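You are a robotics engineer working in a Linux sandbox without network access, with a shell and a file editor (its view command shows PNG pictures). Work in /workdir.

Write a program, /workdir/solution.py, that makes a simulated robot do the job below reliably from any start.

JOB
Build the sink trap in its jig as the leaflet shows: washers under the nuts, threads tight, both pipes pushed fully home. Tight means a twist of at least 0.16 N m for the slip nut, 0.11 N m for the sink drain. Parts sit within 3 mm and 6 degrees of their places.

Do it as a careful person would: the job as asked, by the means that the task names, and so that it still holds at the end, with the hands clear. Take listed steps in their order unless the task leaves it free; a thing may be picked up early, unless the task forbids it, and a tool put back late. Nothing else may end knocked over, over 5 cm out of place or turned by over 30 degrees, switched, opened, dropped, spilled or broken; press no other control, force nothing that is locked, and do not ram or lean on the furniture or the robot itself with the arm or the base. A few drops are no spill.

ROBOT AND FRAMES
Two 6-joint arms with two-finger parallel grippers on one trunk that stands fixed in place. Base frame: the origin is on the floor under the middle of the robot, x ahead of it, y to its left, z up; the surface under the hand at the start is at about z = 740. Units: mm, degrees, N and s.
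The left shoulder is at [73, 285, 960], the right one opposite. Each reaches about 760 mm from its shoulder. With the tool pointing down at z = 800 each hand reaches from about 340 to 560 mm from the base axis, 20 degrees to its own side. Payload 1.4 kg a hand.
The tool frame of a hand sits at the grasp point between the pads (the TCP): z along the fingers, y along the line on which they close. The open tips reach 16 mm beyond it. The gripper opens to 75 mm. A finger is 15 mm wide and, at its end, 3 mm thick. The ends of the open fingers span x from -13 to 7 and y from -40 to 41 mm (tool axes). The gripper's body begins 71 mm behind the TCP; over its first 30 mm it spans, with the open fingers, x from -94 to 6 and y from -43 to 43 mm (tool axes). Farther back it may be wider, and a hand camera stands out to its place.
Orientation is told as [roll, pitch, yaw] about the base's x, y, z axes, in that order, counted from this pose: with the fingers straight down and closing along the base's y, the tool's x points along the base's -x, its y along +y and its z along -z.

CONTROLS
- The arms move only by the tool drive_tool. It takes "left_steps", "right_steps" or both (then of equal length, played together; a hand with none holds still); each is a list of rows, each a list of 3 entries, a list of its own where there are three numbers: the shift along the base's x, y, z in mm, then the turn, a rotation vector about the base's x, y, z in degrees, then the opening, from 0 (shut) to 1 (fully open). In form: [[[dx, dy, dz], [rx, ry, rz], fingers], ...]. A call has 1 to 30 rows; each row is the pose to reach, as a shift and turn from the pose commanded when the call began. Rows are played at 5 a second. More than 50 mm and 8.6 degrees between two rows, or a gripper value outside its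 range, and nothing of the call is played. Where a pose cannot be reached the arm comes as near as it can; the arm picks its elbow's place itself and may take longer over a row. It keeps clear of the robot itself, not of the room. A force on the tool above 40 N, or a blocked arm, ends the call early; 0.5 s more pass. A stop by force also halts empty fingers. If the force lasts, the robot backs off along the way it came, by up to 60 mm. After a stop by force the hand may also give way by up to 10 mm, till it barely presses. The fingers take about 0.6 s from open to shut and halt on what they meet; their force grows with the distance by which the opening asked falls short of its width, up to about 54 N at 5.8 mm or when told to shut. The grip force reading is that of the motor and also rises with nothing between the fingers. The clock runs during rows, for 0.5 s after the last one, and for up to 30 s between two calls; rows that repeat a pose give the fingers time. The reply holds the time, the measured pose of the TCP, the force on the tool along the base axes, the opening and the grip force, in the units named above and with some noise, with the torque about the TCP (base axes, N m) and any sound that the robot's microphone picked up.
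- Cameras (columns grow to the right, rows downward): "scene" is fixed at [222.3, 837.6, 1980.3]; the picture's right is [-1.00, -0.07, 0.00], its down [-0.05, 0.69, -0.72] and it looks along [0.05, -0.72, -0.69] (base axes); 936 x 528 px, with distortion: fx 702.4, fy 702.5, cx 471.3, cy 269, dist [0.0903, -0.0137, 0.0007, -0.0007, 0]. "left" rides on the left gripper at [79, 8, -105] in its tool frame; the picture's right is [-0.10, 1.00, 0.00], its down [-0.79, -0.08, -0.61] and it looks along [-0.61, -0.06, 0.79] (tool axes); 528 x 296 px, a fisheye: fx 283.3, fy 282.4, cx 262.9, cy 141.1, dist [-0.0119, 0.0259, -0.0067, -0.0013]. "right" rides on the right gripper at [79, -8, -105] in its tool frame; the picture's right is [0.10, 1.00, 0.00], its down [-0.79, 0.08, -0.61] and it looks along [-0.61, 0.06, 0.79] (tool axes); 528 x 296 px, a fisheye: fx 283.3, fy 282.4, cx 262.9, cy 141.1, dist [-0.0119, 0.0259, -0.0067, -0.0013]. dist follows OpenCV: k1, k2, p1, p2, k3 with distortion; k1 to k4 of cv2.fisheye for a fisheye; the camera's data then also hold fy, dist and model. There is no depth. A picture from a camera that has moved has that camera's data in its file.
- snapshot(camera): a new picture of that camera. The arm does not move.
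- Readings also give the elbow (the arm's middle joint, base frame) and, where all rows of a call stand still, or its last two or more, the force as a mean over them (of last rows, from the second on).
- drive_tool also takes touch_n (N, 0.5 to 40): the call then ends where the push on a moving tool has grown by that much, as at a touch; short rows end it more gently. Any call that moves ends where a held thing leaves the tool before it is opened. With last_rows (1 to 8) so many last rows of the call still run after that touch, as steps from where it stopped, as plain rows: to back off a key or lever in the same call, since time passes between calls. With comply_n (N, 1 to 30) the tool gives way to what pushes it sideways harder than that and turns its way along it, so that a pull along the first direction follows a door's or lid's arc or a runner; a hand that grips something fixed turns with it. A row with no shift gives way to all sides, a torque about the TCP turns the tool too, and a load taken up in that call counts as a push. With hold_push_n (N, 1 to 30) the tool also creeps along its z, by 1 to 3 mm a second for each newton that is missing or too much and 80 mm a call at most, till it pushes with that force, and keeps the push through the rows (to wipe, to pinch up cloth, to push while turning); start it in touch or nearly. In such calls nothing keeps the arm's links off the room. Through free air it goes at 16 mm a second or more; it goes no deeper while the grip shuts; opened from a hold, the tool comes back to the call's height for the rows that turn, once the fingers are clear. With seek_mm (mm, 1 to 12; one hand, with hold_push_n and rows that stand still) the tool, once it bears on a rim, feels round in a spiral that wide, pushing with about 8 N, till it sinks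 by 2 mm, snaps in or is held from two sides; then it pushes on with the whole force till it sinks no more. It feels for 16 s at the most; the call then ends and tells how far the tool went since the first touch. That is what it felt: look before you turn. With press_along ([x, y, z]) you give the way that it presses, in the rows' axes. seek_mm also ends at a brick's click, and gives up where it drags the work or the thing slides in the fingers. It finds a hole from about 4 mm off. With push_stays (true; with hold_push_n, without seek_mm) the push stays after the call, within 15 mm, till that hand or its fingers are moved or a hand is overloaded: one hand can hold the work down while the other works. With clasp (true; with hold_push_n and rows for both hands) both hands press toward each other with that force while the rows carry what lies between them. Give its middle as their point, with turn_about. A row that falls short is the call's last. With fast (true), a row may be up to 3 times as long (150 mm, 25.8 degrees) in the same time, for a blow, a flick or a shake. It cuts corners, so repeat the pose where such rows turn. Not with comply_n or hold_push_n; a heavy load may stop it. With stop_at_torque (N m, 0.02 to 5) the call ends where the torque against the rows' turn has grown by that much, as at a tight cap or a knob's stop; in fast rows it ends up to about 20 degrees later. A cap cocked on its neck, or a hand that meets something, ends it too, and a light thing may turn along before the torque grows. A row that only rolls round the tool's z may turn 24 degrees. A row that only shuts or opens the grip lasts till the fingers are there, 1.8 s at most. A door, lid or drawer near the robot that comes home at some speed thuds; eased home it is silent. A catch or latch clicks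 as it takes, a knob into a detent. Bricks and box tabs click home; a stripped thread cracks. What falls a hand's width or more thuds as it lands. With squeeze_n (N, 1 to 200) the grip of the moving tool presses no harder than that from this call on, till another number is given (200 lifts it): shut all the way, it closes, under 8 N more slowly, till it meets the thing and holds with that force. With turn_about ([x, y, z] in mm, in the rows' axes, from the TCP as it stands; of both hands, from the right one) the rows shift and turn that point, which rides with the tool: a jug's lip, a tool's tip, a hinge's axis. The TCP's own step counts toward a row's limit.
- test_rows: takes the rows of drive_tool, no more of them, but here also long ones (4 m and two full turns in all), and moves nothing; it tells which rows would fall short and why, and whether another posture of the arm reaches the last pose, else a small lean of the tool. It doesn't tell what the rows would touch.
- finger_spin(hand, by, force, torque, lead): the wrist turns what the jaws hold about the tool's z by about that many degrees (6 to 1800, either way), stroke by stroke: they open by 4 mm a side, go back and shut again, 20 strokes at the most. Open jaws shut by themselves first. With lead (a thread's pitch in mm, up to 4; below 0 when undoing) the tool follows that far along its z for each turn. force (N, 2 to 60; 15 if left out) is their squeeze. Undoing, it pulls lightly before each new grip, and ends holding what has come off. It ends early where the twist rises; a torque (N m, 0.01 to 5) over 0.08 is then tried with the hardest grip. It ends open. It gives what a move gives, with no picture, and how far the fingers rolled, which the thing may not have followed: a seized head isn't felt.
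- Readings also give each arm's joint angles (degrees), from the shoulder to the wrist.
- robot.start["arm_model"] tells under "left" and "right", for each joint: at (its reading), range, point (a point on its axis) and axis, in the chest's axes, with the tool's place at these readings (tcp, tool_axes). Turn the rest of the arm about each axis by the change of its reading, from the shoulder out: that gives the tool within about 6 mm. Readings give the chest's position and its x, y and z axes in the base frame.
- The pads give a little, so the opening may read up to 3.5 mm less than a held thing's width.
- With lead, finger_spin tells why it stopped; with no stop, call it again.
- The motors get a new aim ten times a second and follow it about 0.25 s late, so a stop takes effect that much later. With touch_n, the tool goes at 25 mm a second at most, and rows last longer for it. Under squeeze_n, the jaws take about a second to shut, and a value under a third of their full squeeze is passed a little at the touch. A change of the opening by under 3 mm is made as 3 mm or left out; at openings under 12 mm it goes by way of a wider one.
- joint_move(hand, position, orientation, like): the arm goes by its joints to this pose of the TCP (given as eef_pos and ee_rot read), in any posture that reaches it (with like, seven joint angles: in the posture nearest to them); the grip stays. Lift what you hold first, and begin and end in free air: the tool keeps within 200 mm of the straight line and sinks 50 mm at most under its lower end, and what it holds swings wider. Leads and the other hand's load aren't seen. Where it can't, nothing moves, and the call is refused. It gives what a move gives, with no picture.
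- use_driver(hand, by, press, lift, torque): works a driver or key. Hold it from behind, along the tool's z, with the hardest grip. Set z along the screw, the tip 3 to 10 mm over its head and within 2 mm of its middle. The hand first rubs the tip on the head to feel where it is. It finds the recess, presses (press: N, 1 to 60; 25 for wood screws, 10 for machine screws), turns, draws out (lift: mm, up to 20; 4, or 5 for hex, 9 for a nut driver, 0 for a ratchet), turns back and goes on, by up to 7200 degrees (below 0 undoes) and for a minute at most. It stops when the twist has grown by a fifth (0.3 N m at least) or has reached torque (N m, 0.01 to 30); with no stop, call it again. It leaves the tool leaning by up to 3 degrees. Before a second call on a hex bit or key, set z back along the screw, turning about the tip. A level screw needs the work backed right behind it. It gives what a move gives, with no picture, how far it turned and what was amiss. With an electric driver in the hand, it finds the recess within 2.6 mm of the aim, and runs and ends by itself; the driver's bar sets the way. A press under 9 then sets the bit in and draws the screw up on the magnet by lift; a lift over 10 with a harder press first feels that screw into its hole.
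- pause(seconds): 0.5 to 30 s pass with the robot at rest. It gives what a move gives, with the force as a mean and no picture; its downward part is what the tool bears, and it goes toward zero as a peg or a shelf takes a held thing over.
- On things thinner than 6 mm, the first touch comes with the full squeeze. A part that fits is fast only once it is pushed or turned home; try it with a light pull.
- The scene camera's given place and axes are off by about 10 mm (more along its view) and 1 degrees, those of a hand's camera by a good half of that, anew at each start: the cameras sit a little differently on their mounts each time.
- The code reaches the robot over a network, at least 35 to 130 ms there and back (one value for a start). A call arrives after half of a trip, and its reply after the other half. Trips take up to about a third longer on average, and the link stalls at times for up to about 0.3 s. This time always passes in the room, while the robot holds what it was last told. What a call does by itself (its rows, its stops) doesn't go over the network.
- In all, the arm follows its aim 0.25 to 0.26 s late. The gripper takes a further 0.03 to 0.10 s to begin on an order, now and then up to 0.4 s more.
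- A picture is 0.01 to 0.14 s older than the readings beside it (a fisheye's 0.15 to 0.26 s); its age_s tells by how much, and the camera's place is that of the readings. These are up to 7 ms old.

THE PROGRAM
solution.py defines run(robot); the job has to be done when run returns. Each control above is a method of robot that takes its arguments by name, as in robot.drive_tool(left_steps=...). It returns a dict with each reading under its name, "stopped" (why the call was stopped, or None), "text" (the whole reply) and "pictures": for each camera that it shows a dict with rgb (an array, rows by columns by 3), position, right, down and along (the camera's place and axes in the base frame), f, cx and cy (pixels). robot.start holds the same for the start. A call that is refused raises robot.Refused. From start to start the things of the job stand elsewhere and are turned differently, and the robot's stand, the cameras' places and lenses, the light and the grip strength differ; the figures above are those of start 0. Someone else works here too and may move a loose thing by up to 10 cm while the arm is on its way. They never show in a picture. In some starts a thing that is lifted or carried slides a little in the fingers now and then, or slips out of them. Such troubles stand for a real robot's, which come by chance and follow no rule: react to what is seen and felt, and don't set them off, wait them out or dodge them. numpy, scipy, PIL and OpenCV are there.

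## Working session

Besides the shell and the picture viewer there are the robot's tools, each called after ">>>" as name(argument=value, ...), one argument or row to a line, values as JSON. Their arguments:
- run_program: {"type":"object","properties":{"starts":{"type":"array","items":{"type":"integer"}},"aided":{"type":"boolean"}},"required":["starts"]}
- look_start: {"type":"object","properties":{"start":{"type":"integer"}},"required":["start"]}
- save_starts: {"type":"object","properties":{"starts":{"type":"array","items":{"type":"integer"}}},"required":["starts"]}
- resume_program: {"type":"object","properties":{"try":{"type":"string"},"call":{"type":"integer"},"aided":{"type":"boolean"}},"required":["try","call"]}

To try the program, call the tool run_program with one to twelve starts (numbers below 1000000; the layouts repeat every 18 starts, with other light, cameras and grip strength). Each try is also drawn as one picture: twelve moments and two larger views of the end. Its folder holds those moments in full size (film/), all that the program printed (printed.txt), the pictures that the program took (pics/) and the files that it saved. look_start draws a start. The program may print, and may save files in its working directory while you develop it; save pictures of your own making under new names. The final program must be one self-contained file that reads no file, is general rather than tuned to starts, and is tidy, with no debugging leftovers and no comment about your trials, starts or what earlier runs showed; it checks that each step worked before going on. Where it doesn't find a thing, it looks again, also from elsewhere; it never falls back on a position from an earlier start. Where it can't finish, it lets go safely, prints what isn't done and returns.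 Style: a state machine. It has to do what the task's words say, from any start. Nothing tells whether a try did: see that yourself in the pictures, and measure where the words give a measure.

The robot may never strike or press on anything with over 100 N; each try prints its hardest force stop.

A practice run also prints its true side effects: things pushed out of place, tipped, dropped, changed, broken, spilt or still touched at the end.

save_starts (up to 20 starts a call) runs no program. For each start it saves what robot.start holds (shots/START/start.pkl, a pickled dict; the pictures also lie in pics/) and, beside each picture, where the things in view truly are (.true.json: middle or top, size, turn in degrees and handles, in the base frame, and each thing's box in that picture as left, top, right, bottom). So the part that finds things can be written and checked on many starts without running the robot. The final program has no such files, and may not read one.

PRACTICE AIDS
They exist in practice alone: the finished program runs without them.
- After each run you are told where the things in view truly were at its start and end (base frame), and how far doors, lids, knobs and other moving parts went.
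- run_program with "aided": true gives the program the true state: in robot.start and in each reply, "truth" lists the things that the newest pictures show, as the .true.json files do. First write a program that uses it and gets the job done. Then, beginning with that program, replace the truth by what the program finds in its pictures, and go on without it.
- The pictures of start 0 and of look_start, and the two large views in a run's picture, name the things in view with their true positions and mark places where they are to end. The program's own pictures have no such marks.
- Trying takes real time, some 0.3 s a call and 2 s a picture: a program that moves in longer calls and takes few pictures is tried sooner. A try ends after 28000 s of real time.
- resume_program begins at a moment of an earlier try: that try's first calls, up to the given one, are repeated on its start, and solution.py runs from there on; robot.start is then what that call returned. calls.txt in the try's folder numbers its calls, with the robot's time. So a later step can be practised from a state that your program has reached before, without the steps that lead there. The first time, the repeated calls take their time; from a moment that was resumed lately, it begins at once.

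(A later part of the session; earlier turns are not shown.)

```bash
cd /workdir; cat src/m_bench.py src/n_route.py; cat dev/ck.py dev/core.py
```

```text
# ---------------------------------------------------------------- the bench: what stands where, and getting about

BALL_POINTS = np.vstack([np.eye(3), -np.eye(3)])
PARKED = HOME + [-30.0, 0, 0, 0, 0, 0]


class Bench:
    def __init__(self, robot):
        self.arms = []
        self.arms += [Arm(robot, 'left', self.arms), Arm(robot, 'right', self.arms)]
        self.chance = np.random.default_rng(0)
        self.jig = Thing('jig', JIG, BROWN, is_round=False)
        self.leaflet = Thing('leaflet', LEAFLET)
        self.board = Thing('peg board', BOARD, WOOD, is_round=False)
        self.pegs = Thing('pegs', PEGS)
        self.unseen = Thing('whatever stands on the table', Shape([Box((-2000, -2000, 0), (2000, 2000, 75))], (0, 0, 0), 3000),
                            pose=shift(0, 0, TABLE_Z))
        self.parts = make_parts(self.jig)
        self.bare_spots = np.zeros((0, 3))
        self.sightings, self.pictures = [], []

    def things(self, *without):
        """All that stands on the table at a known place."""
        without += tuple(arm.held for arm in self.arms)
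        return [thing for thing in [self.jig, self.leaflet, self.board, self.pegs, self.unseen] + self.parts
                if thing.pose is not None and thing not in without]

    def obstacles(self, arm, *without, as_parked=False):
        """What an arm has to keep clear of; as_parked takes the other arm to be out of the way if its hand is empty."""
        other = arm.other
        if as_parked and other.held is None:
            return self.things(*without) + [TRUNK] + self.parked_arm(other)
        return self.things(*without) + [TRUNK] + ball_things(arm_balls(other, other.true_joints(other.q), tool_balls(other)))

    @functools.lru_cache(maxsize=None)
    def parked_arm(self, arm):
        return ball_things(arm_balls(arm, PARKED, hand_balls(arm.side, FULL_OPENING)))

    @functools.lru_cache(maxsize=None)
    def meeting_places(self, arm, count=30000):
        """Poses of the tool, between the two arms, in which it could hold out a part, with their costs."""
        tools = shift(self.chance.uniform([260, -170, 880], [520, 170, 1130], (count, 3)))
        tools[:, :3, :3] = Rotation.from_quat(self.chance.normal(size=(count, 4))).as_matrix()
        costs = posture_cost(arm.links.joints(tools), 10)
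        usable = np.flatnonzero(costs < 28)[:2500]
        return tools[usable], costs[usable]

    def free_spots(self, part, aside, count=8):
        """Places on the bare table, spread out and near the robot, where a part could be put down."""
        spots, others = self.bare_spots, self.things(part)
        room = np.min([other.distance(spots + 8 * UP) - (70 if other is self.jig else 35) for other in others + [TRUNK]], 0)
        ranges = np.array([np.linalg.norm((spots - arm.links.base)[:, :2], axis=1) for arm in self.arms])
        costs = np.where(room > part.shape.radius, np.abs(ranges - 420).min(0) + (0.2 if aside else 1) * ranges.max(0), np.inf)
        chosen = []
        while len(chosen) < count and np.isfinite(costs).any():
            chosen.append(spots[np.argmin(costs)])
            costs[np.linalg.norm(spots - chosen[-1], axis=1) < 75] = np.inf
        return chosen

    def room(self, arm, q, as_parked=False):
        return gaps(arm_balls(arm, q, tool_balls(arm)), self.obstacles(arm, as_parked=as_parked))

    # -- moving

    def go(self, arm, q):
        """Take an arm through free air to true joint angles."""
        for _ in range(3):
            path = find_path(arm, arm.true_joints(arm.q), q, tool_balls(arm), self.obstacles(arm), self.chance)
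            if path is not None:
                break
        else:
            raise Trouble('there is no free way for the %s arm' % arm.name)
        for via in path:
            if arm.follow(arm.eased(arm.q, arm.readings_for(via)), rest=int(via is path[-1])):
                raise Trouble('the %s arm was stopped on its way' % arm.name)
        if not arm.in_step and self.room(arm, q) > 30:
            arm.jump(arm.q)

    def park(self, arm):
        if arm.held is None and travel(arm.true_joints(arm.q), PARKED) > 60:
            self.go(arm, PARKED)

    # -- looking

    def look(self, arm):
        picture = arm.look()
        self.label(picture)
        self.pictures = self.pictures[-70:] + [picture]
        return picture

    def label(self, picture):
        """Class a picture's pixels by colour, leaving out the white of the leaflet, the jig's labels and the robot."""
        picture.kind = colours(picture)
        into, other = inv(picture.pose), picture.arm.other
        for thing, faces in ((self.jig, JIG_LABELS), (self.leaflet, [LEAFLET_FACE])):
            for face in faces if thing.pose is not None else ():
                picture.paint(picture.kind, apply(into @ thing.pose, face), UNKNOWN)
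        balls = moved_balls(into, arm_balls(other, other.true_joints(picture.other_q), hand_balls(other.side, FULL_OPENING)))
        for ball in balls[balls[:, 2] > 2 * balls[:, 3]]:
            radius = 1.15 * picture.focal[0] * ball[3] / norm(ball[:3])
            cv2.circle(picture.kind, np.round(picture.project(ball[:3])).astype(int), int(radius) + 2, UNKNOWN, -1)

    def recalibrate(self):
        self.jig.pose = calibrate(self.arms, self.sightings, self.jig.pose)
        for picture in self.pictures:
            picture.place()

    def best_view(self, arm, Q, costs, target):
        """The cheapest of the viewpoints that has room and a free line of sight, with its cost."""
        for batch in np.array_split(np.argsort(costs)[:400], 16):
            for i in batch[self.room(arm, Q[batch], True) > ROOMY + 8] if len(batch) else ():
                eye = (arm.links.tool(Q[i]) @ arm.seat)[:3, 3]
                sight = np.linspace(target + 35 * unit(eye - target), eye, 40)
                if all(thing.distance(sight).min() > 9 for thing in self.things(self.unseen) if norm(thing.middle - target) > 30):
                    return costs[i], arm, Q[i]
        return np.inf, arm, None

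    def look_at(self, target, arms=None, seen=(), near=170.0):
        """Take a close picture of a point, from a side from which the pictures `seen` do not show it."""
        options = []
        for arm in arms or self.arms:
            Q, ranges = viewpoints(arm, target, near, near + 280, 8, self.chance)
            sides = unit((arm.links.tool(Q) @ arm.seat)[:, :3, 3] - target)
            costs = ranges + 0.1 * travel(arm.q, Q) + 150 * np.maximum(0.6 - sides[:, 2], 0)
            for picture in seen:
                costs += 500 * np.maximum(0.55 - np.linalg.norm(sides - unit(picture.pose[:3, 3] - target), axis=1), 0)
            options.append(self.best_view(arm, Q, costs, target))
        _, arm, q = min(options, key=lambda option: option[0])
        if q is None:
            return None
        self.park(arm.other)
        self.go(arm, q)
        return self.look(arm)

    def sweep(self, look):
        """Swing each arm over the table, high up, taking pictures."""
        for arm in self.arms:
            self.park(arm.other)
            for k, azimuth in enumerate(range(-40 if arm.side < 0 else -100, 61, 20)):
                q = np.array([azimuth, -16, 112, 62, 90, 0.0] if k % 2 else [azimuth, 0, 103, 84, 90, 0.0])
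                if self.room(arm, q) > ROOMY + 5:
                    self.go(arm, q)
                    look(arm)

    # -- the jig and the arms' calibration

    def find_jig(self):
        for arm in self.arms:
            if seat_camera(arm, [p for p in self.pictures if p.arm is arm]) < 0.7:
                raise Trouble('the %s camera does not show its own fingers' % arm.name)
        for picture in self.pictures:
            picture.place()
        found = [(*search_jig(picture), picture) for picture in self.pictures]
        support, sighting, picture = max(found, key=lambda one: one[0])
        if support < 0.62:
            raise Trouble('the jig was not found')
        self.jig.pose = picture.pose @ sighting.T
        self.sightings = [sighting for support, sighting, picture in found
                          if support > 0.62 and norm((picture.pose @ sighting.T - self.jig.pose)[:3, 3]) < 90]
        self.recalibrate()
        for picture in self.pictures:
            self.label(picture)
        self.leaflet.pose = find_leaflet(self.calibrated_pictures(), self.jig.pose)

    def calibrated_pictures(self):
        return [p for p in self.pictures if any(sighting.arm is p.arm for sighting in self.sightings)]

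    def study_jig(self, arm, count=7):
        """Look at the jig in postures that differ as much as they can, to learn how the arm stands."""
        self.park(arm.other)
        target = self.jig.middle
        Q, ranges = viewpoints(arm, target, 230, 640, 14, self.chance, 8000)
        for _ in range(count if len(Q) else 0):
            used = [sighting.q for sighting in self.sightings if sighting.arm is arm] + [arm.q]
            q = self.best_view(arm, Q, 0.25 * ranges - cdist(Q * [1.5, 1.5, 1.5, 1, 1, 1], np.multiply(used, [1.5, 1.5, 1.5, 1, 1, 1])).min(1), target)[2]
            if q is None:
                break
            self.go(arm, q)
            picture = self.look(arm)
            T = inv(picture.pose) @ self.jig.pose
            outline = Outline(picture, JIG, T, spacing=5)
            guesses = [(U, ((8, 6, 4), (3, 2))) for U in slid(outline, T, 40 if len(used) < 4 else 15, 2)] if outline.count > 30 else []
            support, sighting = sight_jig(picture, guesses)
            if support < 0.62:
                support, sighting = search_jig(picture)
            if support > 0.62:
                self.sightings.append(sighting)
                self.jig.pose = calibrate(self.arms, self.sightings, self.jig.pose)

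    # -- the parts

    def note_bare_table(self, pictures):
        view = TopView(pictures, TABLE, self.jig.pose, 0, 150)
        bare = cv2.erode((view.map > 0).astype(np.uint8), np.ones((31, 31), np.uint8), borderValue=0) > 0
        self.bare_spots = view.points[::7, ::7][bare[::7, ::7]]

    def level_for(self, thing, point):
        """The height over the table at which a thing would rest at this point: on a peg, the board or the jig's plate."""
        bases = [(self.pegs, 22.0)] * (thing.colour in (BLUE, RED)) + [(self.board, 14.0), (self.jig, 10.1)]
        for base, height in bases:
            if base in self.things(thing) and base.distance(np.array([[point[0], point[1], TABLE_Z + height - 3]]))[0] < 0:
                return height
        return 0.0

    def top_view(self, pictures, colour):
        view = TopView(pictures, colour, self.jig.pose, 20 if colour in (BLUE, RED) else 15, 330)
        for thing in self.things(self.unseen, self.jig, self.board, self.pegs):
            view.erase(thing, 8)
        return view

    def judge(self, thing, guess, pictures, reach=20.0, least=0.25):
        """Fit a loose thing from a guess. Its score suffers if it would hover, or sink into something."""
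        others = self.things(self.unseen, self.leaflet, thing)
        score, pose = locate(thing, guess, pictures, [other for other in others if other is not self.pegs], reach, least)
        skin = apply(pose, thing.shape.surface(3.0))
        gap = gaps(np.hstack([skin, 0 * skin[:, :1]]), others)
        return score - 0.015 * max(abs(gap) - 5, 0), pose

    def grounded(self, thing, pose):
        """A fitted pose set right in tilt and height, as far as the thing evidently lies flat on something."""
        middle, up = apply(pose, thing.shape.middle), pose[2, :3]
        for tilt in thing.tilts:
            normal = rot_x(tilt)[2, :3]
            if thing.is_round:
                normal = apply(rot_z(heading(up) - heading(normal)), normal)
            if angle_between(up, normal) < 6:
                pose = about(middle, swing(pose[:3, :3] @ normal, UP)) @ pose
                break
        skin = apply(pose, thing.shape.surface(1.5))
        lowest = skin[skin[:, 2] < skin[:, 2].min() + 0.7].mean(0)
        drop = skin[:, 2].min() - TABLE_Z - self.level_for(thing, lowest)
        return shift(0, 0, -drop * (abs(drop) < 10)) @ pose

    def polish(self, thing, score, pose, pictures):
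        """Try to better a weak fit by starting again from poses near it."""
        for _ in range(30):
            if score > 0.72:
                break
            jolt = nudge(self.chance.normal(size=6) * [4, 4, 3, 12, 12, 15] * self.chance.uniform(0.3, 1.3))
            guess = about(apply(pose, thing.shape.middle), jolt) @ pose
            score, pose = max((score, pose), self.judge(thing, guess, pictures, 12.0), key=lambda fitted: fitted[0])
        return score, pose

    def identify(self, wanted, pictures):
        """Set the poses of those wanted things that the pictures show."""
        views, found = {colour: self.top_view(pictures, colour) for colour in {thing.colour for thing in wanted}}, []
        for kind in {thing.shape: thing for thing in wanted}.values():
            for tilt in kind.tilts:
                for guess in views[kind.colour].places_for(kind, tilt, 2 if kind.shape.radius > 60 else 3 + len(wanted)):
                    score, pose = self.judge(kind, shift(0, 0, self.level_for(kind, apply(guess, kind.shape.middle))) @ guess, pictures)
                    found.append((score - 0.04 * (tilt != kind.tilts[0]), pose, kind.shape))

        def is_vacant(pose, shape):
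            return all(np.mean(part.distance(apply(pose, shape.surface(8.0))) < 6) < 0.25 for part in self.parts if part in self.things())

        tried = []
        for score, pose, shape in sorted(found, key=lambda one: -one[0]):
            thing = next((thing for thing in wanted if thing.shape is shape and thing.pose is None), None)
            if thing and score > 0.25 and tried.count(shape) < 4 and is_vacant(pose, shape):
                tried.append(shape)
                if shape.radius < 60:
                    score, pose = self.polish(thing, score, pose, pictures)
                if score > (0.52 if shape.radius < 60 else 0.45):
                    thing.pose, thing.score = self.grounded(thing, pose), score

    def look_closer(self, pictures, times):
        """Take close pictures of whatever the pictures show that is not accounted for. Returns them."""
        view, taken = self.top_view(pictures, NEUTRAL), []
        disc = stencil(plane_grid(*[np.arange(-17, 18)] * 2, 0).reshape(-1, 3)[:, :2] * 0.9, view.CELL, 12)
        spots = [T[:3, 3] + 18 * UP for score, T in view.best_places(lambda yaw: disc, [0], 12, 42) if score > 0.22]
        for spot in sorted(spots, key=lambda spot: -spot[1]):
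            near = [p for p in taken if norm(p.pose[:3, 3] - spot) < 260 and p.shows(p.pixels(spot + 25 * BALL_POINTS)).all()]
            for _ in range(times - len(near)):
                picture = self.look_at(spot, seen=near)
                if picture is not None:
                    near.append(picture)
                    taken.append(picture)
        return taken


# ---------------------------------------------------------------- how a part gets from where it is to where it goes

BACK_OFF, LIFT = 45.0, 30.0
Move = collections.namedtuple('Move', 'kind arm tool grip width opening', defaults=(None,) * 4)


def posture_cost(q, least=5.0):
    """How awkward joint angles are; infinite within `least` degrees of a limit."""
    margin = joint_margin(q)
    cost = (2 * np.maximum(15 - margin, 0) + 0.4 * np.maximum(55 - q[..., 2], 0)
            + 0.2 * np.abs(q[..., 4] - 90) + 0.04 * np.abs(q[..., 5]))
    return np.where(margin > least, cost, np.inf)


def drawn_back(tool, distance=BACK_OFF):
    return tool @ shift(np.multiply.outer(distance, -UP))


class Route:
    """Plans the picks, hand-overs and rests on the table that bring one part home, or out of the way."""
    PICK, PASS, PUT, DOUBT = 30.0, 110.0, 70.0, 12.0

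    def __init__(self, bench, part, aside=False, shunned=()):
        self.bench, self.part, self.aside, self.shunned = bench, part, aside, shunned
        self.things = bench.things(part) + [TRUNK]
        self.grips, self.widths, self.costs = part.grips, part.widths, part.grip_costs
        self.holder = next((arm for arm in bench.arms if arm.held is part), None)
        if self.holder:
            self.grips = np.concatenate([self.grips, [inv(self.holder.hold)]])
            self.widths, self.costs = np.append(self.widths, self.holder.width), np.append(self.costs, 0.0)
        self.rests = self.resting_places() + [part.pose]
        self.goal = part.goal()
        self.homing = {arm: self.homing_costs(arm) for arm in bench.arms}

    def plan(self):
        start = (self.holder, len(self.grips) - 1) if self.holder else (None, -1)
        return cheapest_route(start, self.moves, lambda state: state == 'home' or (self.aside and state[0] is None and state[1] >= 0), 900)

    def resting_places(self):
        part, places = self.part, []
        for spot in self.bench.free_spots(part, self.aside):
            for tilt in part.tilts[:1] if part.is_round else part.tilts:
                yaws = range(0, 360, 45) if tilt % 180 else [0]
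                places += [shift(spot) @ rot_z(yaw) @ part.resting(tilt) for yaw in yaws]
        return places

    # -- what is in reach

    def reach_costs(self, arm, pose, away, g=slice(None), stroke=0.0):
        """Costs, by grip and spin, of holding the part at a pose, moving it by `away` and drawing the hand back."""
        tools = pose @ self.part.spins @ self.grips[g][..., None, :, :]
        least = 2.0 if self.holder is arm and g == len(self.grips) - 1 else 5.0
        cost = posture_cost(arm.links.joints(tools), least)
        usable = np.isfinite(cost)
        further = [shift(away) @ tools[usable], drawn_back(tools[usable])]
        if stroke:
            further.append(pose @ rot_z(-stroke) @ inv(pose) @ tools[usable])
        cost[usable] = (cost[usable] + sum(posture_cost(arm.links.joints(T), least) for T in further)) / (1 + len(further))
        return tools, cost

    def homing_cost(self, arm, g=slice(None)):
        """As reach_costs, for the part's place; grips are dearer the less the camera sees of the joint."""
        part = self.part
        tools, cost = self.reach_costs(arm, self.goal, -part.run * self.goal[:3, :3] @ part.way, g, part.stroke)
        seen = apply(inv(self.grips[g] @ arm.seat), [part.mouth + 12 * part.way])[..., 0, :]
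        off = np.degrees(np.arctan2(np.abs(seen[..., :2]), seen[..., 2:])) - [30, 20]
        aslant = np.degrees(np.arccos(np.clip(np.abs(self.grips[g][..., :3, 2] @ part.way), 0, 1)))
        return tools, cost + (3 * np.maximum(off, 0).sum(-1) + 0.5 * np.maximum(aslant - 20, 0) + self.costs[g])[..., None]

    def homing_costs(self, arm):
        costs = self.homing_cost(arm)[1].min(1)
        if self.holder is arm:
            costs[-1] = self.homing_cost(arm, len(costs) - 1)[1].min()
        return costs + (np.inf if self.aside else 0.0)

    def estimate(self, arm):
        """For each grip, a guess of the cost still to come."""
        best = min(costs.min() for costs in self.homing.values())
        return np.full(len(self.grips), self.PUT) if self.aside else np.minimum(self.homing[arm], best + self.PASS + 25)

    # -- what has room

    def room_for(self, arm, tool, pose, width, away):
        """Test a grip on the part at a pose. Returns a cost and the opening with which to come or go, or None."""
        things = self.things + self.bench.parked_arm(arm.other)
        carried = arm.links.joints(shift(np.outer([0, 0.3, 0.6, 1], away)) @ tool)
        if gaps(arm_balls(arm, carried, hand_balls(arm.side, width + 3)), things).min() < 0.7:
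            return None
        if gaps(arm_balls(arm, carried[-1], load_balls(self.part, inv(tool) @ pose)), things) < 1.0:
            return None
        things = things + [Thing('itself', self.part.shape, pose=pose)]
        empty, best = arm.links.joints(drawn_back(tool, np.linspace(0, BACK_OFF, 7))), None
        for play in (22, 14, 8):
            opening = min(width + play, FULL_OPENING)
            balls = arm_balls(arm, empty, hand_balls(arm.side, opening))
            gap = gaps(balls, things)
            if gap.min() > 0.7 and gap[-1] > 8:
                bulk = gaps(balls[:, balls[0, :, 3] > 7], things).min()
                cost = 4 * max(5 - gap.min(), 0) + 3 * max(12 - bulk, 0) + 0.5 * (22 - play)
                best = min(best or (np.inf,), (cost, opening)) if bulk > 4 else best
        return best

    def test(self, kind, arm, g, pose):
        away = LIFT * UP if kind != 'place' else -self.part.run * pose[:3, :3] @ self.part.way
        tools, costs = self.homing_cost(arm, g) if kind == 'place' else self.reach_costs(arm, pose, away, g)
        costs = costs + sum(60 * np.exp(-np.linalg.norm(arm.links.joints(tools) - q, axis=-1) / 15) for q in self.shunned)
        results = []
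        for s in np.argsort(costs)[:18:1 if self.part.is_round and kind == 'pick' else 3]:
            room = self.room_for(arm, tools[s], pose, self.widths[g], away) if np.isfinite(costs[s]) else None
            if room:
                move = Move(kind, arm, tools[s], inv(pose) @ tools[s] if kind == 'pick' else self.grips[g], self.widths[g], room[1])
                results.append((costs[s] - costs.min() + room[0] - self.DOUBT, move))
                if room[0] < 15 or len(results) > 3:
                    break
        return min(results, key=lambda result: result[0], default=None)

    def test_pass(self, giver, g, h):
        """Find where the giver, with grip g, can hold out the part for the other hand to take with grip h."""
        taker, options = giver.other, []
        openings = [min(self.widths[k] + 20, FULL_OPENING) for k in (g, h)]
        for spin in self.part.spins[::3]:
            across = inv(self.grips[g]) @ spin @ self.grips[h]
            backs = np.linspace(0, BACK_OFF, 4)
            apart = min(ball_gap(moved_balls(drawn_back(across, backs), hand_balls(taker.side, openings[1])), hand_balls(giver.side, self.widths[g])),
                        ball_gap(moved_balls(drawn_back(IDENTITY, backs), hand_balls(giver.side, openings[0])),
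                                 moved_balls(across, hand_balls(taker.side, self.widths[h]))))
            if apart > 5:
                tools, costs = self.bench.meeting_places(giver)
                costs = costs + posture_cost(taker.links.joints(tools @ across), 8) + 3 * max(14 - apart, 0)
                options += [(costs[i], tools[i], across, spin) for i in np.argsort(costs)[:10] if np.isfinite(costs[i])]
        for cost, tool, across, spin in sorted(options, key=lambda option: option[0])[:14]:
            giving, taking = giver.links.joints(drawn_back(tool, backs)), taker.links.joints(drawn_back(tool @ across, backs))
            if min(joint_margin(giving).min(), joint_margin(taking).min()) < 5:
                continue
            load = load_balls(self.part, inv(self.grips[g]))
            first, second = arm_balls(giver, giving, hand_balls(giver.side, 75)), arm_balls(taker, taking, hand_balls(taker.side, 75))
            bulky = first[0, :, 3] > 20
            if (min(gaps(balls, self.things).min() for balls in (first, second, moved_balls(tool, load))) > 30
                    and min(ball_gap(first[:, bulky], second[0]), ball_gap(second[:, bulky], first[0])) > 20):
                return cost - 25 - self.DOUBT, Move('pass', taker, tool, spin @ self.grips[h], self.widths[h], openings[1])
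        return None

    def moves(self, state):
        arm, k = state
        if arm is None:
            for arm in self.bench.arms:
                costs, rest = self.reach_costs(arm, self.rests[k], LIFT * UP)[1].min(1) + self.costs, self.estimate(arm)
                for g in np.flatnonzero(np.isfinite(costs[:len(self.part.grips)])):
                    yield self.PICK + costs[g] + self.DOUBT, rest[g], (arm, g), functools.partial(self.test, 'pick', arm, g, self.rests[k])
            return
        if np.isfinite(self.homing[arm][k]):
            yield self.homing[arm][k] + self.DOUBT, 0.0, 'home', functools.partial(self.test, 'place', arm, k, self.goal)
        if self.part.passable and not self.aside:
            rest = self.estimate(arm.other)[:len(self.part.grips)]
            for h in np.argsort(rest + self.bench.chance.uniform(0, 30, len(rest)))[:150]:
                if np.isinf(self.homing[arm.other][h]) or self.can_place(arm.other, h):
                    yield self.PASS + 25 + self.costs[h] + self.DOUBT, rest[h], (arm.other, h), functools.partial(self.test_pass, arm, k, h)
        rest = 0.0 if self.aside else self.PICK + min(self.estimate(arm).min(), self.estimate(arm.other).min()) + 25
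        costs = self.reach_costs(arm, np.array(self.rests[:-1])[:, None], LIFT * UP, k)[1].min(1) if len(self.rests) > 1 else []
        for r in np.flatnonzero(np.isfinite(costs)):
            yield self.PUT + costs[r] + self.DOUBT, rest, (None, r), functools.partial(self.test, 'put', arm, k, self.rests[r])

    @functools.lru_cache(maxsize=None)
    def can_place(self, arm, g):
        return self.test('place', arm, g, self.goal) is not None
from core import *
import io,sys,core
SH={k:v for k,v in globals().items() if isinstance(v,Shape)}
class P(pickle.Pickler):
    def persistent_id(s,o):
        if o is s.robot: return 'robot'
        if isinstance(o,Shape): return next((k for k,v in SH.items() if v is o),None)
class U(pickle.Unpickler):
    def persistent_load(s,k): return s.robot if k=='robot' else SH[k]
def save(o,robot,name):
    with open(name,'wb') as f: p=P(f); p.robot=robot; p.dump(o)
def restore(name,robot=None):
    with open(name,'rb') as f: u=U(f); u.robot=robot; return u.load()
def mk():
    return [Thing('trap bend',BEND,WHITE,(87,-87),False),Thing('wall arm',WALL_ARM,WHITE,(-90,90),False),Thing('slip washer',WASHER,BLUE),Thing('slip washer',WASHER,BLUE),Thing('tailpiece gasket',GASKET,RED,(0,180)),Thing('chrome tailpiece',TAILPIECE,tilts=(90,79,0)),Thing('slip nut',NUT,WHITE,(0,180,90)),Thing('slip nut',NUT,WHITE,(0,180,90)),Thing('sink drain',DRAIN,tilts=(0,180,76)),Thing('wall flange',FLANGE,tilts=(0,180)),Thing('drain strainer',STRAINER,tilts=(0,35,69))]
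import glob,os,pickle,json,time
for _f in sorted(glob.glob('/workdir/src/*.py')): exec(compile(open(_f).read(),_f,'exec'))
from lib import grid,show,zoom
np.set_printoptions(precision=2,suppress=True,linewidth=200)
def draw(pic,items,k=2,gain=1.,box=None,flip=True):
    """items: (outline, T) or (uv array, colour)"""
    im=cv2.resize(pic.rgb,None,fx=k,fy=k,interpolation=cv2.INTER_CUBIC)
    im=(255*np.clip(im/255.*gain,0,1)**.75).astype(np.uint8)
    for it in items:
        if isinstance(it[0],Outline):
            o,T=it
            if o.count<8: continue
            o.seek(T,2); e,w=o.errors(T,1.5); pts=zip(o.uv,[(0,255,0) if g else (255,0,0) for g in (abs(e)<1.2)&(w>.1)])
        else: pts=[(u,it[1]) for u in it[0]]
        for u,c in pts: cv2.circle(im,tuple(int(round(((a+.5)*k-.5)*16)) for a in u),14 if k>2 else 10,c,-1,cv2.LINE_AA,4)
    if box is not None:
        (cx,cy),w,h=box; x0=int(np.clip(cx-w/2,0,pic.width-w)); y0=int(np.clip(cy-h/2,0,pic.height-h)); im=im[y0*k:(y0+h)*k,x0*k:(x0+w)*k]
    return np.ascontiguousarray(im[::-1,::-1]) if flip and pic.fisheye else im
from scipy.spatial import cKDTree
def refine_dims(make,D,views,free,its=4,prior=(20,20,20,5,5,5),reach=2.5,sd=2.,others=None,spacing=2.):
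    """views: list of [pic,T]; T updated in place"""
    for it in range(its):
        sh=make(**D); sh2=[make(**{**D,k:D[k]+.1}) for k in free]
        H=np.eye(len(free))/sd**2; g=np.zeros(len(free)); sup=[]; es=[]
        for v in views:
            p,U=v[:2]; ot=v[2] if len(v)>2 else ()
            o=Outline(p,sh,U,ot,spacing=spacing)
            if o.count<10: continue
            x,_=fit(lambda x:[U@nudge(x)],[o],prior,(reach,2)); U=v[1]=U@nudge(x)
            o=Outline(p,sh,U,ot,spacing=spacing); sup.append(o.support(U)); o.seek(U,reach); e,w=o.errors(U,reach*.4); es.append(e[w>.3])
            eye=inv(U)[:3,3]; uv=p.project(apply(U,o.points))
            dn=lambda Q:np.sum((p.project(apply(U,Q))-uv)*o.normal,1)
            Jp=np.stack([dn(apply(nudge(1e-3*a),o.points))*1e3 for a in np.eye(6)],1); Jd=[]
            for s2 in sh2:
                Q,A=s2.edges(eye,.25); d,i=cKDTree(np.hstack([Q,A*3])).query(np.hstack([o.points,o.along*3]))
                dd=Q[i]-o.points; dd-=o.along*np.sum(dd*o.along,1)[:,None]
                Jd.append(np.where(d<.6,dn(o.points+dd),0)/.1)
            Jd=np.stack(Jd,1); A=Jp.T@(Jp*w[:,None])+np.diag(1/np.square(prior)); B=Jp.T@(Jd*w[:,None]); K=np.linalg.solve(A,B)
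            H+=Jd.T@(Jd*w[:,None])-B.T@K; g+=Jd.T@(e*w)-K.T@(Jp.T@(e*w))
        dx=-np.linalg.solve(H,g)
        for k,d in zip(free,dx): D[k]=round(float(D[k]+np.clip(d*1.3,-1,1)),2)
        print('support %.3f rms %.3f'%(np.mean(sup),np.concatenate(es).std()),{k:D[k] for k in free})
    print('sd',dict(zip(free,np.sqrt(np.diag(np.linalg.inv(H))).round(2).tolist())))
    return D
```

```bash
cd /workdir; ls runs | tail -8; cat runs/017*/printed.txt | head -30; cat dev/plan0.py dev/mkb.py dev/reg.py dev/truth.py; cat dev/a.txt | head -60; ls start0/pics; cat shots/0/pics/*scene.true.json 2>/dev/null | head -c 2500
```

```text
014_start15
014_start17
014_start2
014_start7
014_start9
015_start11
016_start11
017_start7
None [ 0.3  1.1 -1.2 -0.8  0.6  0.7] [ 0.   0.  -0.1  0.   0.1  0. ] 0.85 [ 0.2 -0.4 -0.9  0.3 -0.4  0.2] 0.86 [ 0.3 -0.4 -1.   0.4 -0.4  0.2]
None [-0.3  1.3 -1.4  0.6 -0.8  0.7] [ 0.  -0.  -0.6  0.1 -0.   0. ] 0.88 [ -9.9  -8.  -17.4  -2.4   2.8   0.1] 0.86 [-1.  -1.1  0.7 -0.2 -0.4  0. ]
None [ 0.4 -2.   1.1 -0.9  0.8 -0.6] [ 0.  -0.   0.  -0.1  0.  -0. ] 0.84 [ 0.3 -0.3 -1.7  0.4 -0.4  0.3] 0.86 [ 0.5 -0.3 -1.6  0.4 -0.5  0.3]
None [-0.3  2.3 -3.3  1.9 -0.7  0.8] [-0. -0. -0. -0.  0. -0.] 0.85 [-0.2 -0.4  0.7 -0.1 -0.3  0.1] 0.86 [-0.1 -0.4  0.7 -0.1 -0.2  0.1]
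None [ 0.3 -2.6  1.8 -1.5  0.7 -0.6] [ 0.  -0.   0.  -0.1 -0.  -0. ] 0.85 [ 1.1  0.9  0.2  0.1 -0.2  0.3] 0.86 [ 1.3  1.   0.2  0.2 -0.3  0.3]
None [-0.2  0.7 -0.5  0.3 -0.7  0.9] [ 0.   0.2 -0.8  0.3 -0.   0. ] 0.9 [ -7.1  -5.9 -11.6  -1.7   1.9   0.1] 0.85 [-1.2 -1.4  0.3 -0.  -0.4  0.1]
from ck import *
def desc(p,m):
    if m.kind=='pass': return 'pass>%s z%d'%(m.arm.name[0],apply(m.grip,PAD)[2])
    return '%s %s z%d t%d j3=%d o%d'%(m.kind,m.arm.name[0],apply(m.grip,PAD)[2],angle_between(m.tool[:3,2],-UP),m.arm.links.joints(m.tool)[2],m.opening-m.width)
def plan_all(b):
    for p in b.parts:
        t=time.time(); r=Route(b,p).plan(); print('  %-11s %.1fs'%(p.name,time.time()-t),' | '.join(desc(p,m) for m in r) if r else None)
        p.pose=p.goal(); p.fitted=True
if __name__=='__main__':
  for s in sys.argv[1:]: print(s); plan_all(restore(f'plan{s}.pkl'))
from ck import *
for s in map(int,sys.argv[1:]):
    b=restore(sorted(glob.glob(f'../runs/014_start{s}/bench.pkl'))[-1]); P=b.calibrated_pictures()
    b.pegs.pose=b.board.pose=None; b.parts=make_parts(b.jig)
    b.identify([b.board],P); b.pegs.pose=b.board.pose
    b.identify([p for p in b.parts if p.shape.radius>60 or p.colour in(BLUE,RED)],P); b.identify([p for p in b.parts if p.pose is None],P); b.note_bare_table(P); b.unseen.pose=None; b.pictures=[]
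    for a in b.arms: a.width=0
    save(b,0.5,f'plan{s}.pkl')
from ck import *
for s in sys.argv[1:]:
    b=restore(f'plan{s}.pkl'); new=make_parts(b.jig); b.board.pose=b.pegs.pose=b.grounded(b.board,b.board.pose)
    for p,n in zip(b.parts,new): n.pose=b.grounded(n,p.pose)
    b.parts=new; save(b,.5,f'plan{s}.pkl')
import json,os,glob
TRUTH={}
for s in os.listdir('/workdir/shots'):
    for f in glob.glob(f'/workdir/shots/{s}/pics/*.true.json'):
        for t in json.load(open(f))['things']:
            L=TRUTH.setdefault(int(s)%18,[])
            if not any(u['name']==t['name'] and sum(abs(a-b) for a,b in zip(u['centre'],t['centre']))<8 for u in L): L.append(t)
2
  trap bend   1.5s pick l z117 t12 j3=70 o22 | pass>r z97 | place r z97 t30 j3=59 o22
  slip washer 0.0s pick l z15 t22 j3=78 o22 | place l z15 t22 j3=70 o22
  slip washer 0.0s pick l z15 t22 j3=56 o22 | place l z15 t22 j3=56 o22
  slip nut    0.1s pick l z15 t14 j3=87 o22 | place l z15 t15 j3=53 o22
  slip nut    0.1s pick l z16 t22 j3=103 o22 | place l z16 t22 j3=57 o14
  tailpiece   2.8s pick r z12 t0 j3=86 o22 | put r z12 t0 j3=95 o22 | pick l z54 t45 j3=149 o22 | place l z55 t45 j3=74 o22
  wall arm    2.0s pick r z75 t15 j3=81 o22 | pass>l z75 | place l z75 t61 j3=119 o22
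  wall flange 2.6s pick l z14 t30 j3=63 o17 | pass>r z3 | place r z3 t82 j3=130 o17
  gasket      0.0s pick l z16 t29 j3=44 o22 | place l z16 t30 j3=74 o22
  sink drain  0.1s pick l z38 t52 j3=53 o17 | place l z38 t52 j3=104 o17
  strainer    0.2s pick l z31 t52 j3=31 o22 | place l z31 t52 j3=101 o22
17
  trap bend   1.9s pick r z80 t12 j3=65 o22 | pass>l z117 | place l z117 t90 j3=44 o22
  slip washer 0.0s pick r z14 t0 j3=106 o22 | place r z14 t0 j3=87 o22
  slip washer 0.0s pick r z14 t0 j3=109 o22 | place r z14 t0 j3=101 o22
  slip nut    0.0s pick r z15 t44 j3=40 o22 | place r z15 t45 j3=142 o22
  slip nut    0.0s pick r z15 t44 j3=58 o22 | place r z15 t45 j3=151 o22
  tailpiece   0.5s pick r z54 t45 j3=80 o22 | place r z55 t45 j3=104 o22
  wall arm    2.7s None
  wall flange 3.4s pick r z14 t45 j3=66 o17 | put r z14 t45 j3=138 o17 | pick l z13 t7 j3=71 o17 | pass>r z3 | place r z3 t62 j3=114 o17
  gasket      0.0s pick r z16 t14 j3=116 o22 | place r z16 t15 j3=97 o22
  sink drain  0.0s pick r z37 t15 j3=69 o17 | place r z38 t15 j3=92 o17
  strainer    0.0s pick r z31 t15 j3=146 o22 | place r z31 t15 j3=86 o22
9
  trap bend   1.4s pick l z117 t3 j3=63 o22 | pass>r z97 | place r z97 t15 j3=80 o22
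  slip washer 0.0s pick r z15 t15 j3=98 o22 | place r z15 t15 j3=66 o22
  slip washer 0.0s pick r z14 t7 j3=82 o22 | place r z14 t7 j3=60 o22
  slip nut    0.2s pick l z15 t44 j3=54 o22 | put l z15 t45 j3=145 o22 | pick r z15 t15 j3=123 o22 | place r z15 t15 j3=67 o22
  slip nut    0.1s pick r z15 t45 j3=32 o22 | place r z15 t45 j3=120 o22
  tailpiece   1.0s pick r z72 t54 j3=141 o8 | place r z72 t45 j3=85 o22
  wall arm    2.4s pick r z74 t30 j3=65 o22 | put r z75 t30 j3=109 o22 | pick l z75 t0 j3=100 o22 | pass>r z75 | place r z75 t15 j3=87 o22
  wall flange 1.9s pick l z12 t0 j3=72 o17 | pass>r z3 | place r z3 t57 j3=73 o17
  gasket      0.0s pick r z16 t22 j3=98 o22 | place r z16 t22 j3=69 o22
  sink drain  0.0s None
  strainer    0.0s pick r z32 t29 j3=132 o22 | place r z32 t30 j3=72 o22
000_left.json
000_left.png
000_right.json
000_right.png
000_scene.json
000_scene.png
{"time_s": 0.0, "things": [{"name": "trap bend", "centre": [417.0, -285.0, 760.0], "size": [123.0, 43.0, 130.0], "yaw": -140.0, "tilt": 87, "foot_top_z": [734.0, 786.0], "box": [378, 293, 416, 345]}, {"name": "slip washer", "centre": [204.0, -555.0, 767.0], "size": [38.0, 38.0, 10.0], "yaw": -137.0, "tilt": 0, "foot_top_z": [762.0, 772.0], "box": [490, 232, 505, 244]}, {"name": "slip washer", "centre": [153.0, -603.0, 767.0], "size": [38.0, 38.0, 10.0], "yaw": -137.0, "tilt": 0, "foot_top_z": [762.0, 772.0], "box": [510, 221, 525, 233]}, {"name": "wall flange", "centre": [635.0, -175.0, 748.0], "size": [58.0, 58.0, 16.0], "yaw": -111.0, "tilt": 0, "foot_top_z": [740.0, 756.0], "box": [287, 339, 315, 362]}, {"name": "tailpiece gasket", "centre": [102.0, -651.0, 767.0], "size": [32.0, 32.0, 10.0], "yaw": -137.0, "tilt": 0, "foot_top_z": [762.0, 772.0], "box": [531, 211, 543, 220]}, {"name": "drain strainer",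 "centre": [144.0, -486.0, 757.0], "size": [42.0, 42.0, 34.0], "yaw": 79.0, "tilt": 0, "foot_top_z": [740.0, 774.0]}, {"name": "slip nut", "centre": [355.0, -113.0, 750.0], "size": [52.0, 52.0, 20.0], "yaw": 49.0, "tilt": 0, "foot_top_z": [740.0, 760.0], "box": [412, 364, 436, 389]}, {"name": "slip nut", "centre": [630.0, -320.0, 750.0], "size": [52.0, 52.0, 20.0], "yaw": 127.0, "tilt": 0, "foot_top_z": [740.0, 760.0], "box": [305, 291, 328, 312]}, {"name": "chrome tailpiece", "centre": [344.0, -588.0, 756.0], "size": [32.0, 32.0, 85.0], "yaw": 3.0, "tilt": 90, "foot_top_z": [740.0, 772.0], "box": [429, 224, 445, 231]}, {"name": "wall arm", "centre": [-11.0, -764.0, 756.0], "size": [171.0, 32.0, 91.0], "yaw": -47.0, "tilt": 90, "foot_top_z": [740.0, 772.0], "box": [579, 184, 603, 219]}, {"name": "sink drain", "centre": [493.0, -31.0, 759.0], "size": [58.0, 58.0, 39.0], "yaw": 52.0, "tilt": 0, "foot_top_z": [740.0, 779.0], "box": [337, 386, 367, 417]}, {"name": "peg board", "centre": [174.0, -632.0, 757.0], "size": [220.0, 135.0, 34.0], "yaw": -137.0, "tilt": 0, "foot_top_z": [740.0, 774.0], "box": [466, 196, 548, 257]}]}
```

View /workdir/start0/pics/000_scene.png

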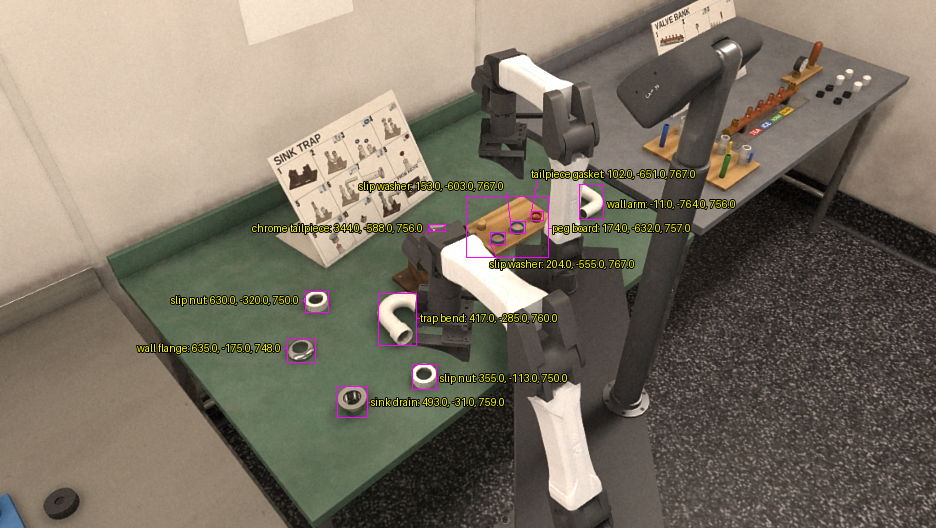

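```bash
cd /workdir; head -12 runs/017_start7/calls.txt; tail -3 runs/017_start7/calls.txt; ls runs/017_start7; cat dev/lib.py | head -60
```

```text
1 1.0 s joint_move
2 2.0 s joint_move
3 3.7 s joint_move
4 5.9 s drive_tool
5 5.9 s snapshot
6 8.0 s pause
7 8.1 s snapshot
8 10.7 s drive_tool
9 10.8 s snapshot
10 12.9 s pause
11 12.9 s snapshot
12 16.4 s drive_tool
25 32.2 s snapshot
26 34.3 s pause
27 34.4 s snapshot
calls.txt
film
film.png
pics
printed.txt
solution.py
import numpy as np, cv2, json, pickle
from scipy.spatial.transform import Rotation as Rot
R0=np.diag([-1.,1,-1])
def rpy(a): return Rot.from_euler('xyz',a,degrees=True).as_matrix()@R0
def rv(v): return Rot.from_rotvec(np.array(v,float),degrees=True).as_matrix()
class Cam:
    def __init__(s,d):
        s.p=np.array(d['position'],float); R=np.array([d['right'],d['down'],d['along']],float).T
        u,_,vt=np.linalg.svd(R); s.R=u@vt
        s.f=np.array([d['f'],d.get('fy',d['f'])]); s.c=np.array([d['cx'],d['cy']]); s.k=np.array(d.get('dist',[0]*5),float); s.fish=d.get('model')=='fisheye'
        s.rgb=d.get('rgb')
    def pix(s,X):
        X=np.asarray(X,float); k=s.k
        if s.fish:
            r=np.hypot(X[...,0],X[...,1])+1e-9; t=np.arctan2(r,X[...,2]); t2=t*t
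            d=t*(1+t2*(k[0]+t2*(k[1]+t2*(k[2]+t2*k[3]))))
            return X[...,:2]*(d/r)[...,None]*s.f+s.c
        x=X[...,0]/X[...,2];y=X[...,1]/X[...,2];r2=x*x+y*y;g=1+r2*(k[0]+r2*(k[1]+r2*k[4]))
        return np.stack([x*g+2*k[2]*x*y+k[3]*(r2+2*x*x),y*g+k[2]*(r2+2*y*y)+2*k[3]*x*y],-1)*s.f+s.c
    def proj(s,P): return s.pix((np.asarray(P,float)-s.p)@s.R)
    def ray(s,uv):
        uv=np.asarray(uv,float); K=np.array([[s.f[0],0,s.c[0]],[0,s.f[1],s.c[1]],[0,0,1]])
        n=(cv2.fisheye.undistortPoints if s.fish else cv2.undistortPoints)(uv.reshape(-1,1,2),K,s.k).reshape(uv.shape)
        d=np.concatenate([n,np.ones(n.shape[:-1]+(1,))],-1)@s.R.T
        return d/np.linalg.norm(d,axis=-1,keepdims=True)
    def hit(s,uv,z):
        d=s.ray(uv); return s.p+d*((z-s.p[2])/d[...,2])[...,None]
def load(path):
    d=json.load(open(path.replace('.png','.json'))); d['rgb']=cv2.imread(path)[...,::-1].copy(); return Cam(d)
def grid(ims,n):
    ims=list(ims)
    while len(ims)%n: ims.append(np.zeros_like(ims[0]))
    return np.vstack([np.hstack(ims[i:i+n]) for i in range(0,len(ims),n)])
def show(im,name='v'): cv2.imwrite(f'/workdir/dev/{name}.png',np.ascontiguousarray(im[...,::-1]) if im.ndim==3 else im)
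def Rx(a): c,s=np.cos(np.radians(a)),np.sin(np.radians(a)); return np.array([[1,0,0],[0,c,-s],[0,s,c]])
def Ry(a): c,s=np.cos(np.radians(a)),np.sin(np.radians(a)); return np.array([[c,0,s],[0,1,0],[-s,0,c]])
def Rz(a): c,s=np.cos(np.radians(a)),np.sin(np.radians(a)); return np.array([[c,-s,0],[s,c,0],[0,0,1]])
PAR=np.array([20,264,60,245,74,44.0,166.3,0,0])
def fk(h,j,P=PAR):
    s=1 if h=='right' else -1
    A=Rz(s*j[0]); t=j[1]+j[3]+j[4]
    R=A@Ry(t)@Rx(s*(j[5]-90))@Rz(s*j[6])
    p=np.array([60,-300*s,960])+A@(np.array([P[0],0,0])+Ry(j[1])@[0,0,P[1]]+Ry(j[1]+j[3])@[-P[2],0,P[3]]+Ry(t)@[P[7],0,P[4]])+R@[P[5],P[8],P[6]]
    return p,R
LO=np.array([-148,-88,2,-88,2,-118.]);HI=np.array([173,118,175,88,178,118.])
def ik(h,p,R):
    """-> (6 joints, margin deg) or None"""
    s=1 if h=='right' else -1
    W=np.asarray(p,float)-R@[44,0,166.3]-[60,-300*s,960]
    psi=np.degrees(np.arctan2(W[1],W[0])); M=Rz(-psi)@R
    b=np.degrees(np.arcsin(np.clip(-M[1,2],-1,1))); t=np.degrees(np.arctan2(M[0,2],M[2,2]))%360; c=np.degrees(np.arctan2(M[1,0],M[1,1]))
    if t>300: t-=360
    r=np.hypot(W[0],W[1])-20-74*np.sin(np.radians(t)); z=W[2]-74*np.cos(np.radians(t))
    L=np.hypot(60,245); cs=(r*r+z*z-264**2-L*L)/(2*264*L)
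    if abs(cs)>1: return None,-99
    e=np.arccos(cs); j2=np.degrees(np.arctan2(r,z)-np.arctan2(L*np.sin(e),264+L*np.cos(e))); j3=np.degrees(e)+13.76
    j=np.array([s*psi,j2,j3,t-j2-j3,90+s*b,s*c])
    return j,min((j-LO).min(),(HI-j).min(),j3-13.76)
def zoom(im,x0,y0,x1,y1,k=4,gain=1.,ticks=True,flip=True):
    """crop in upright (rotated 180) coordinates"""
```

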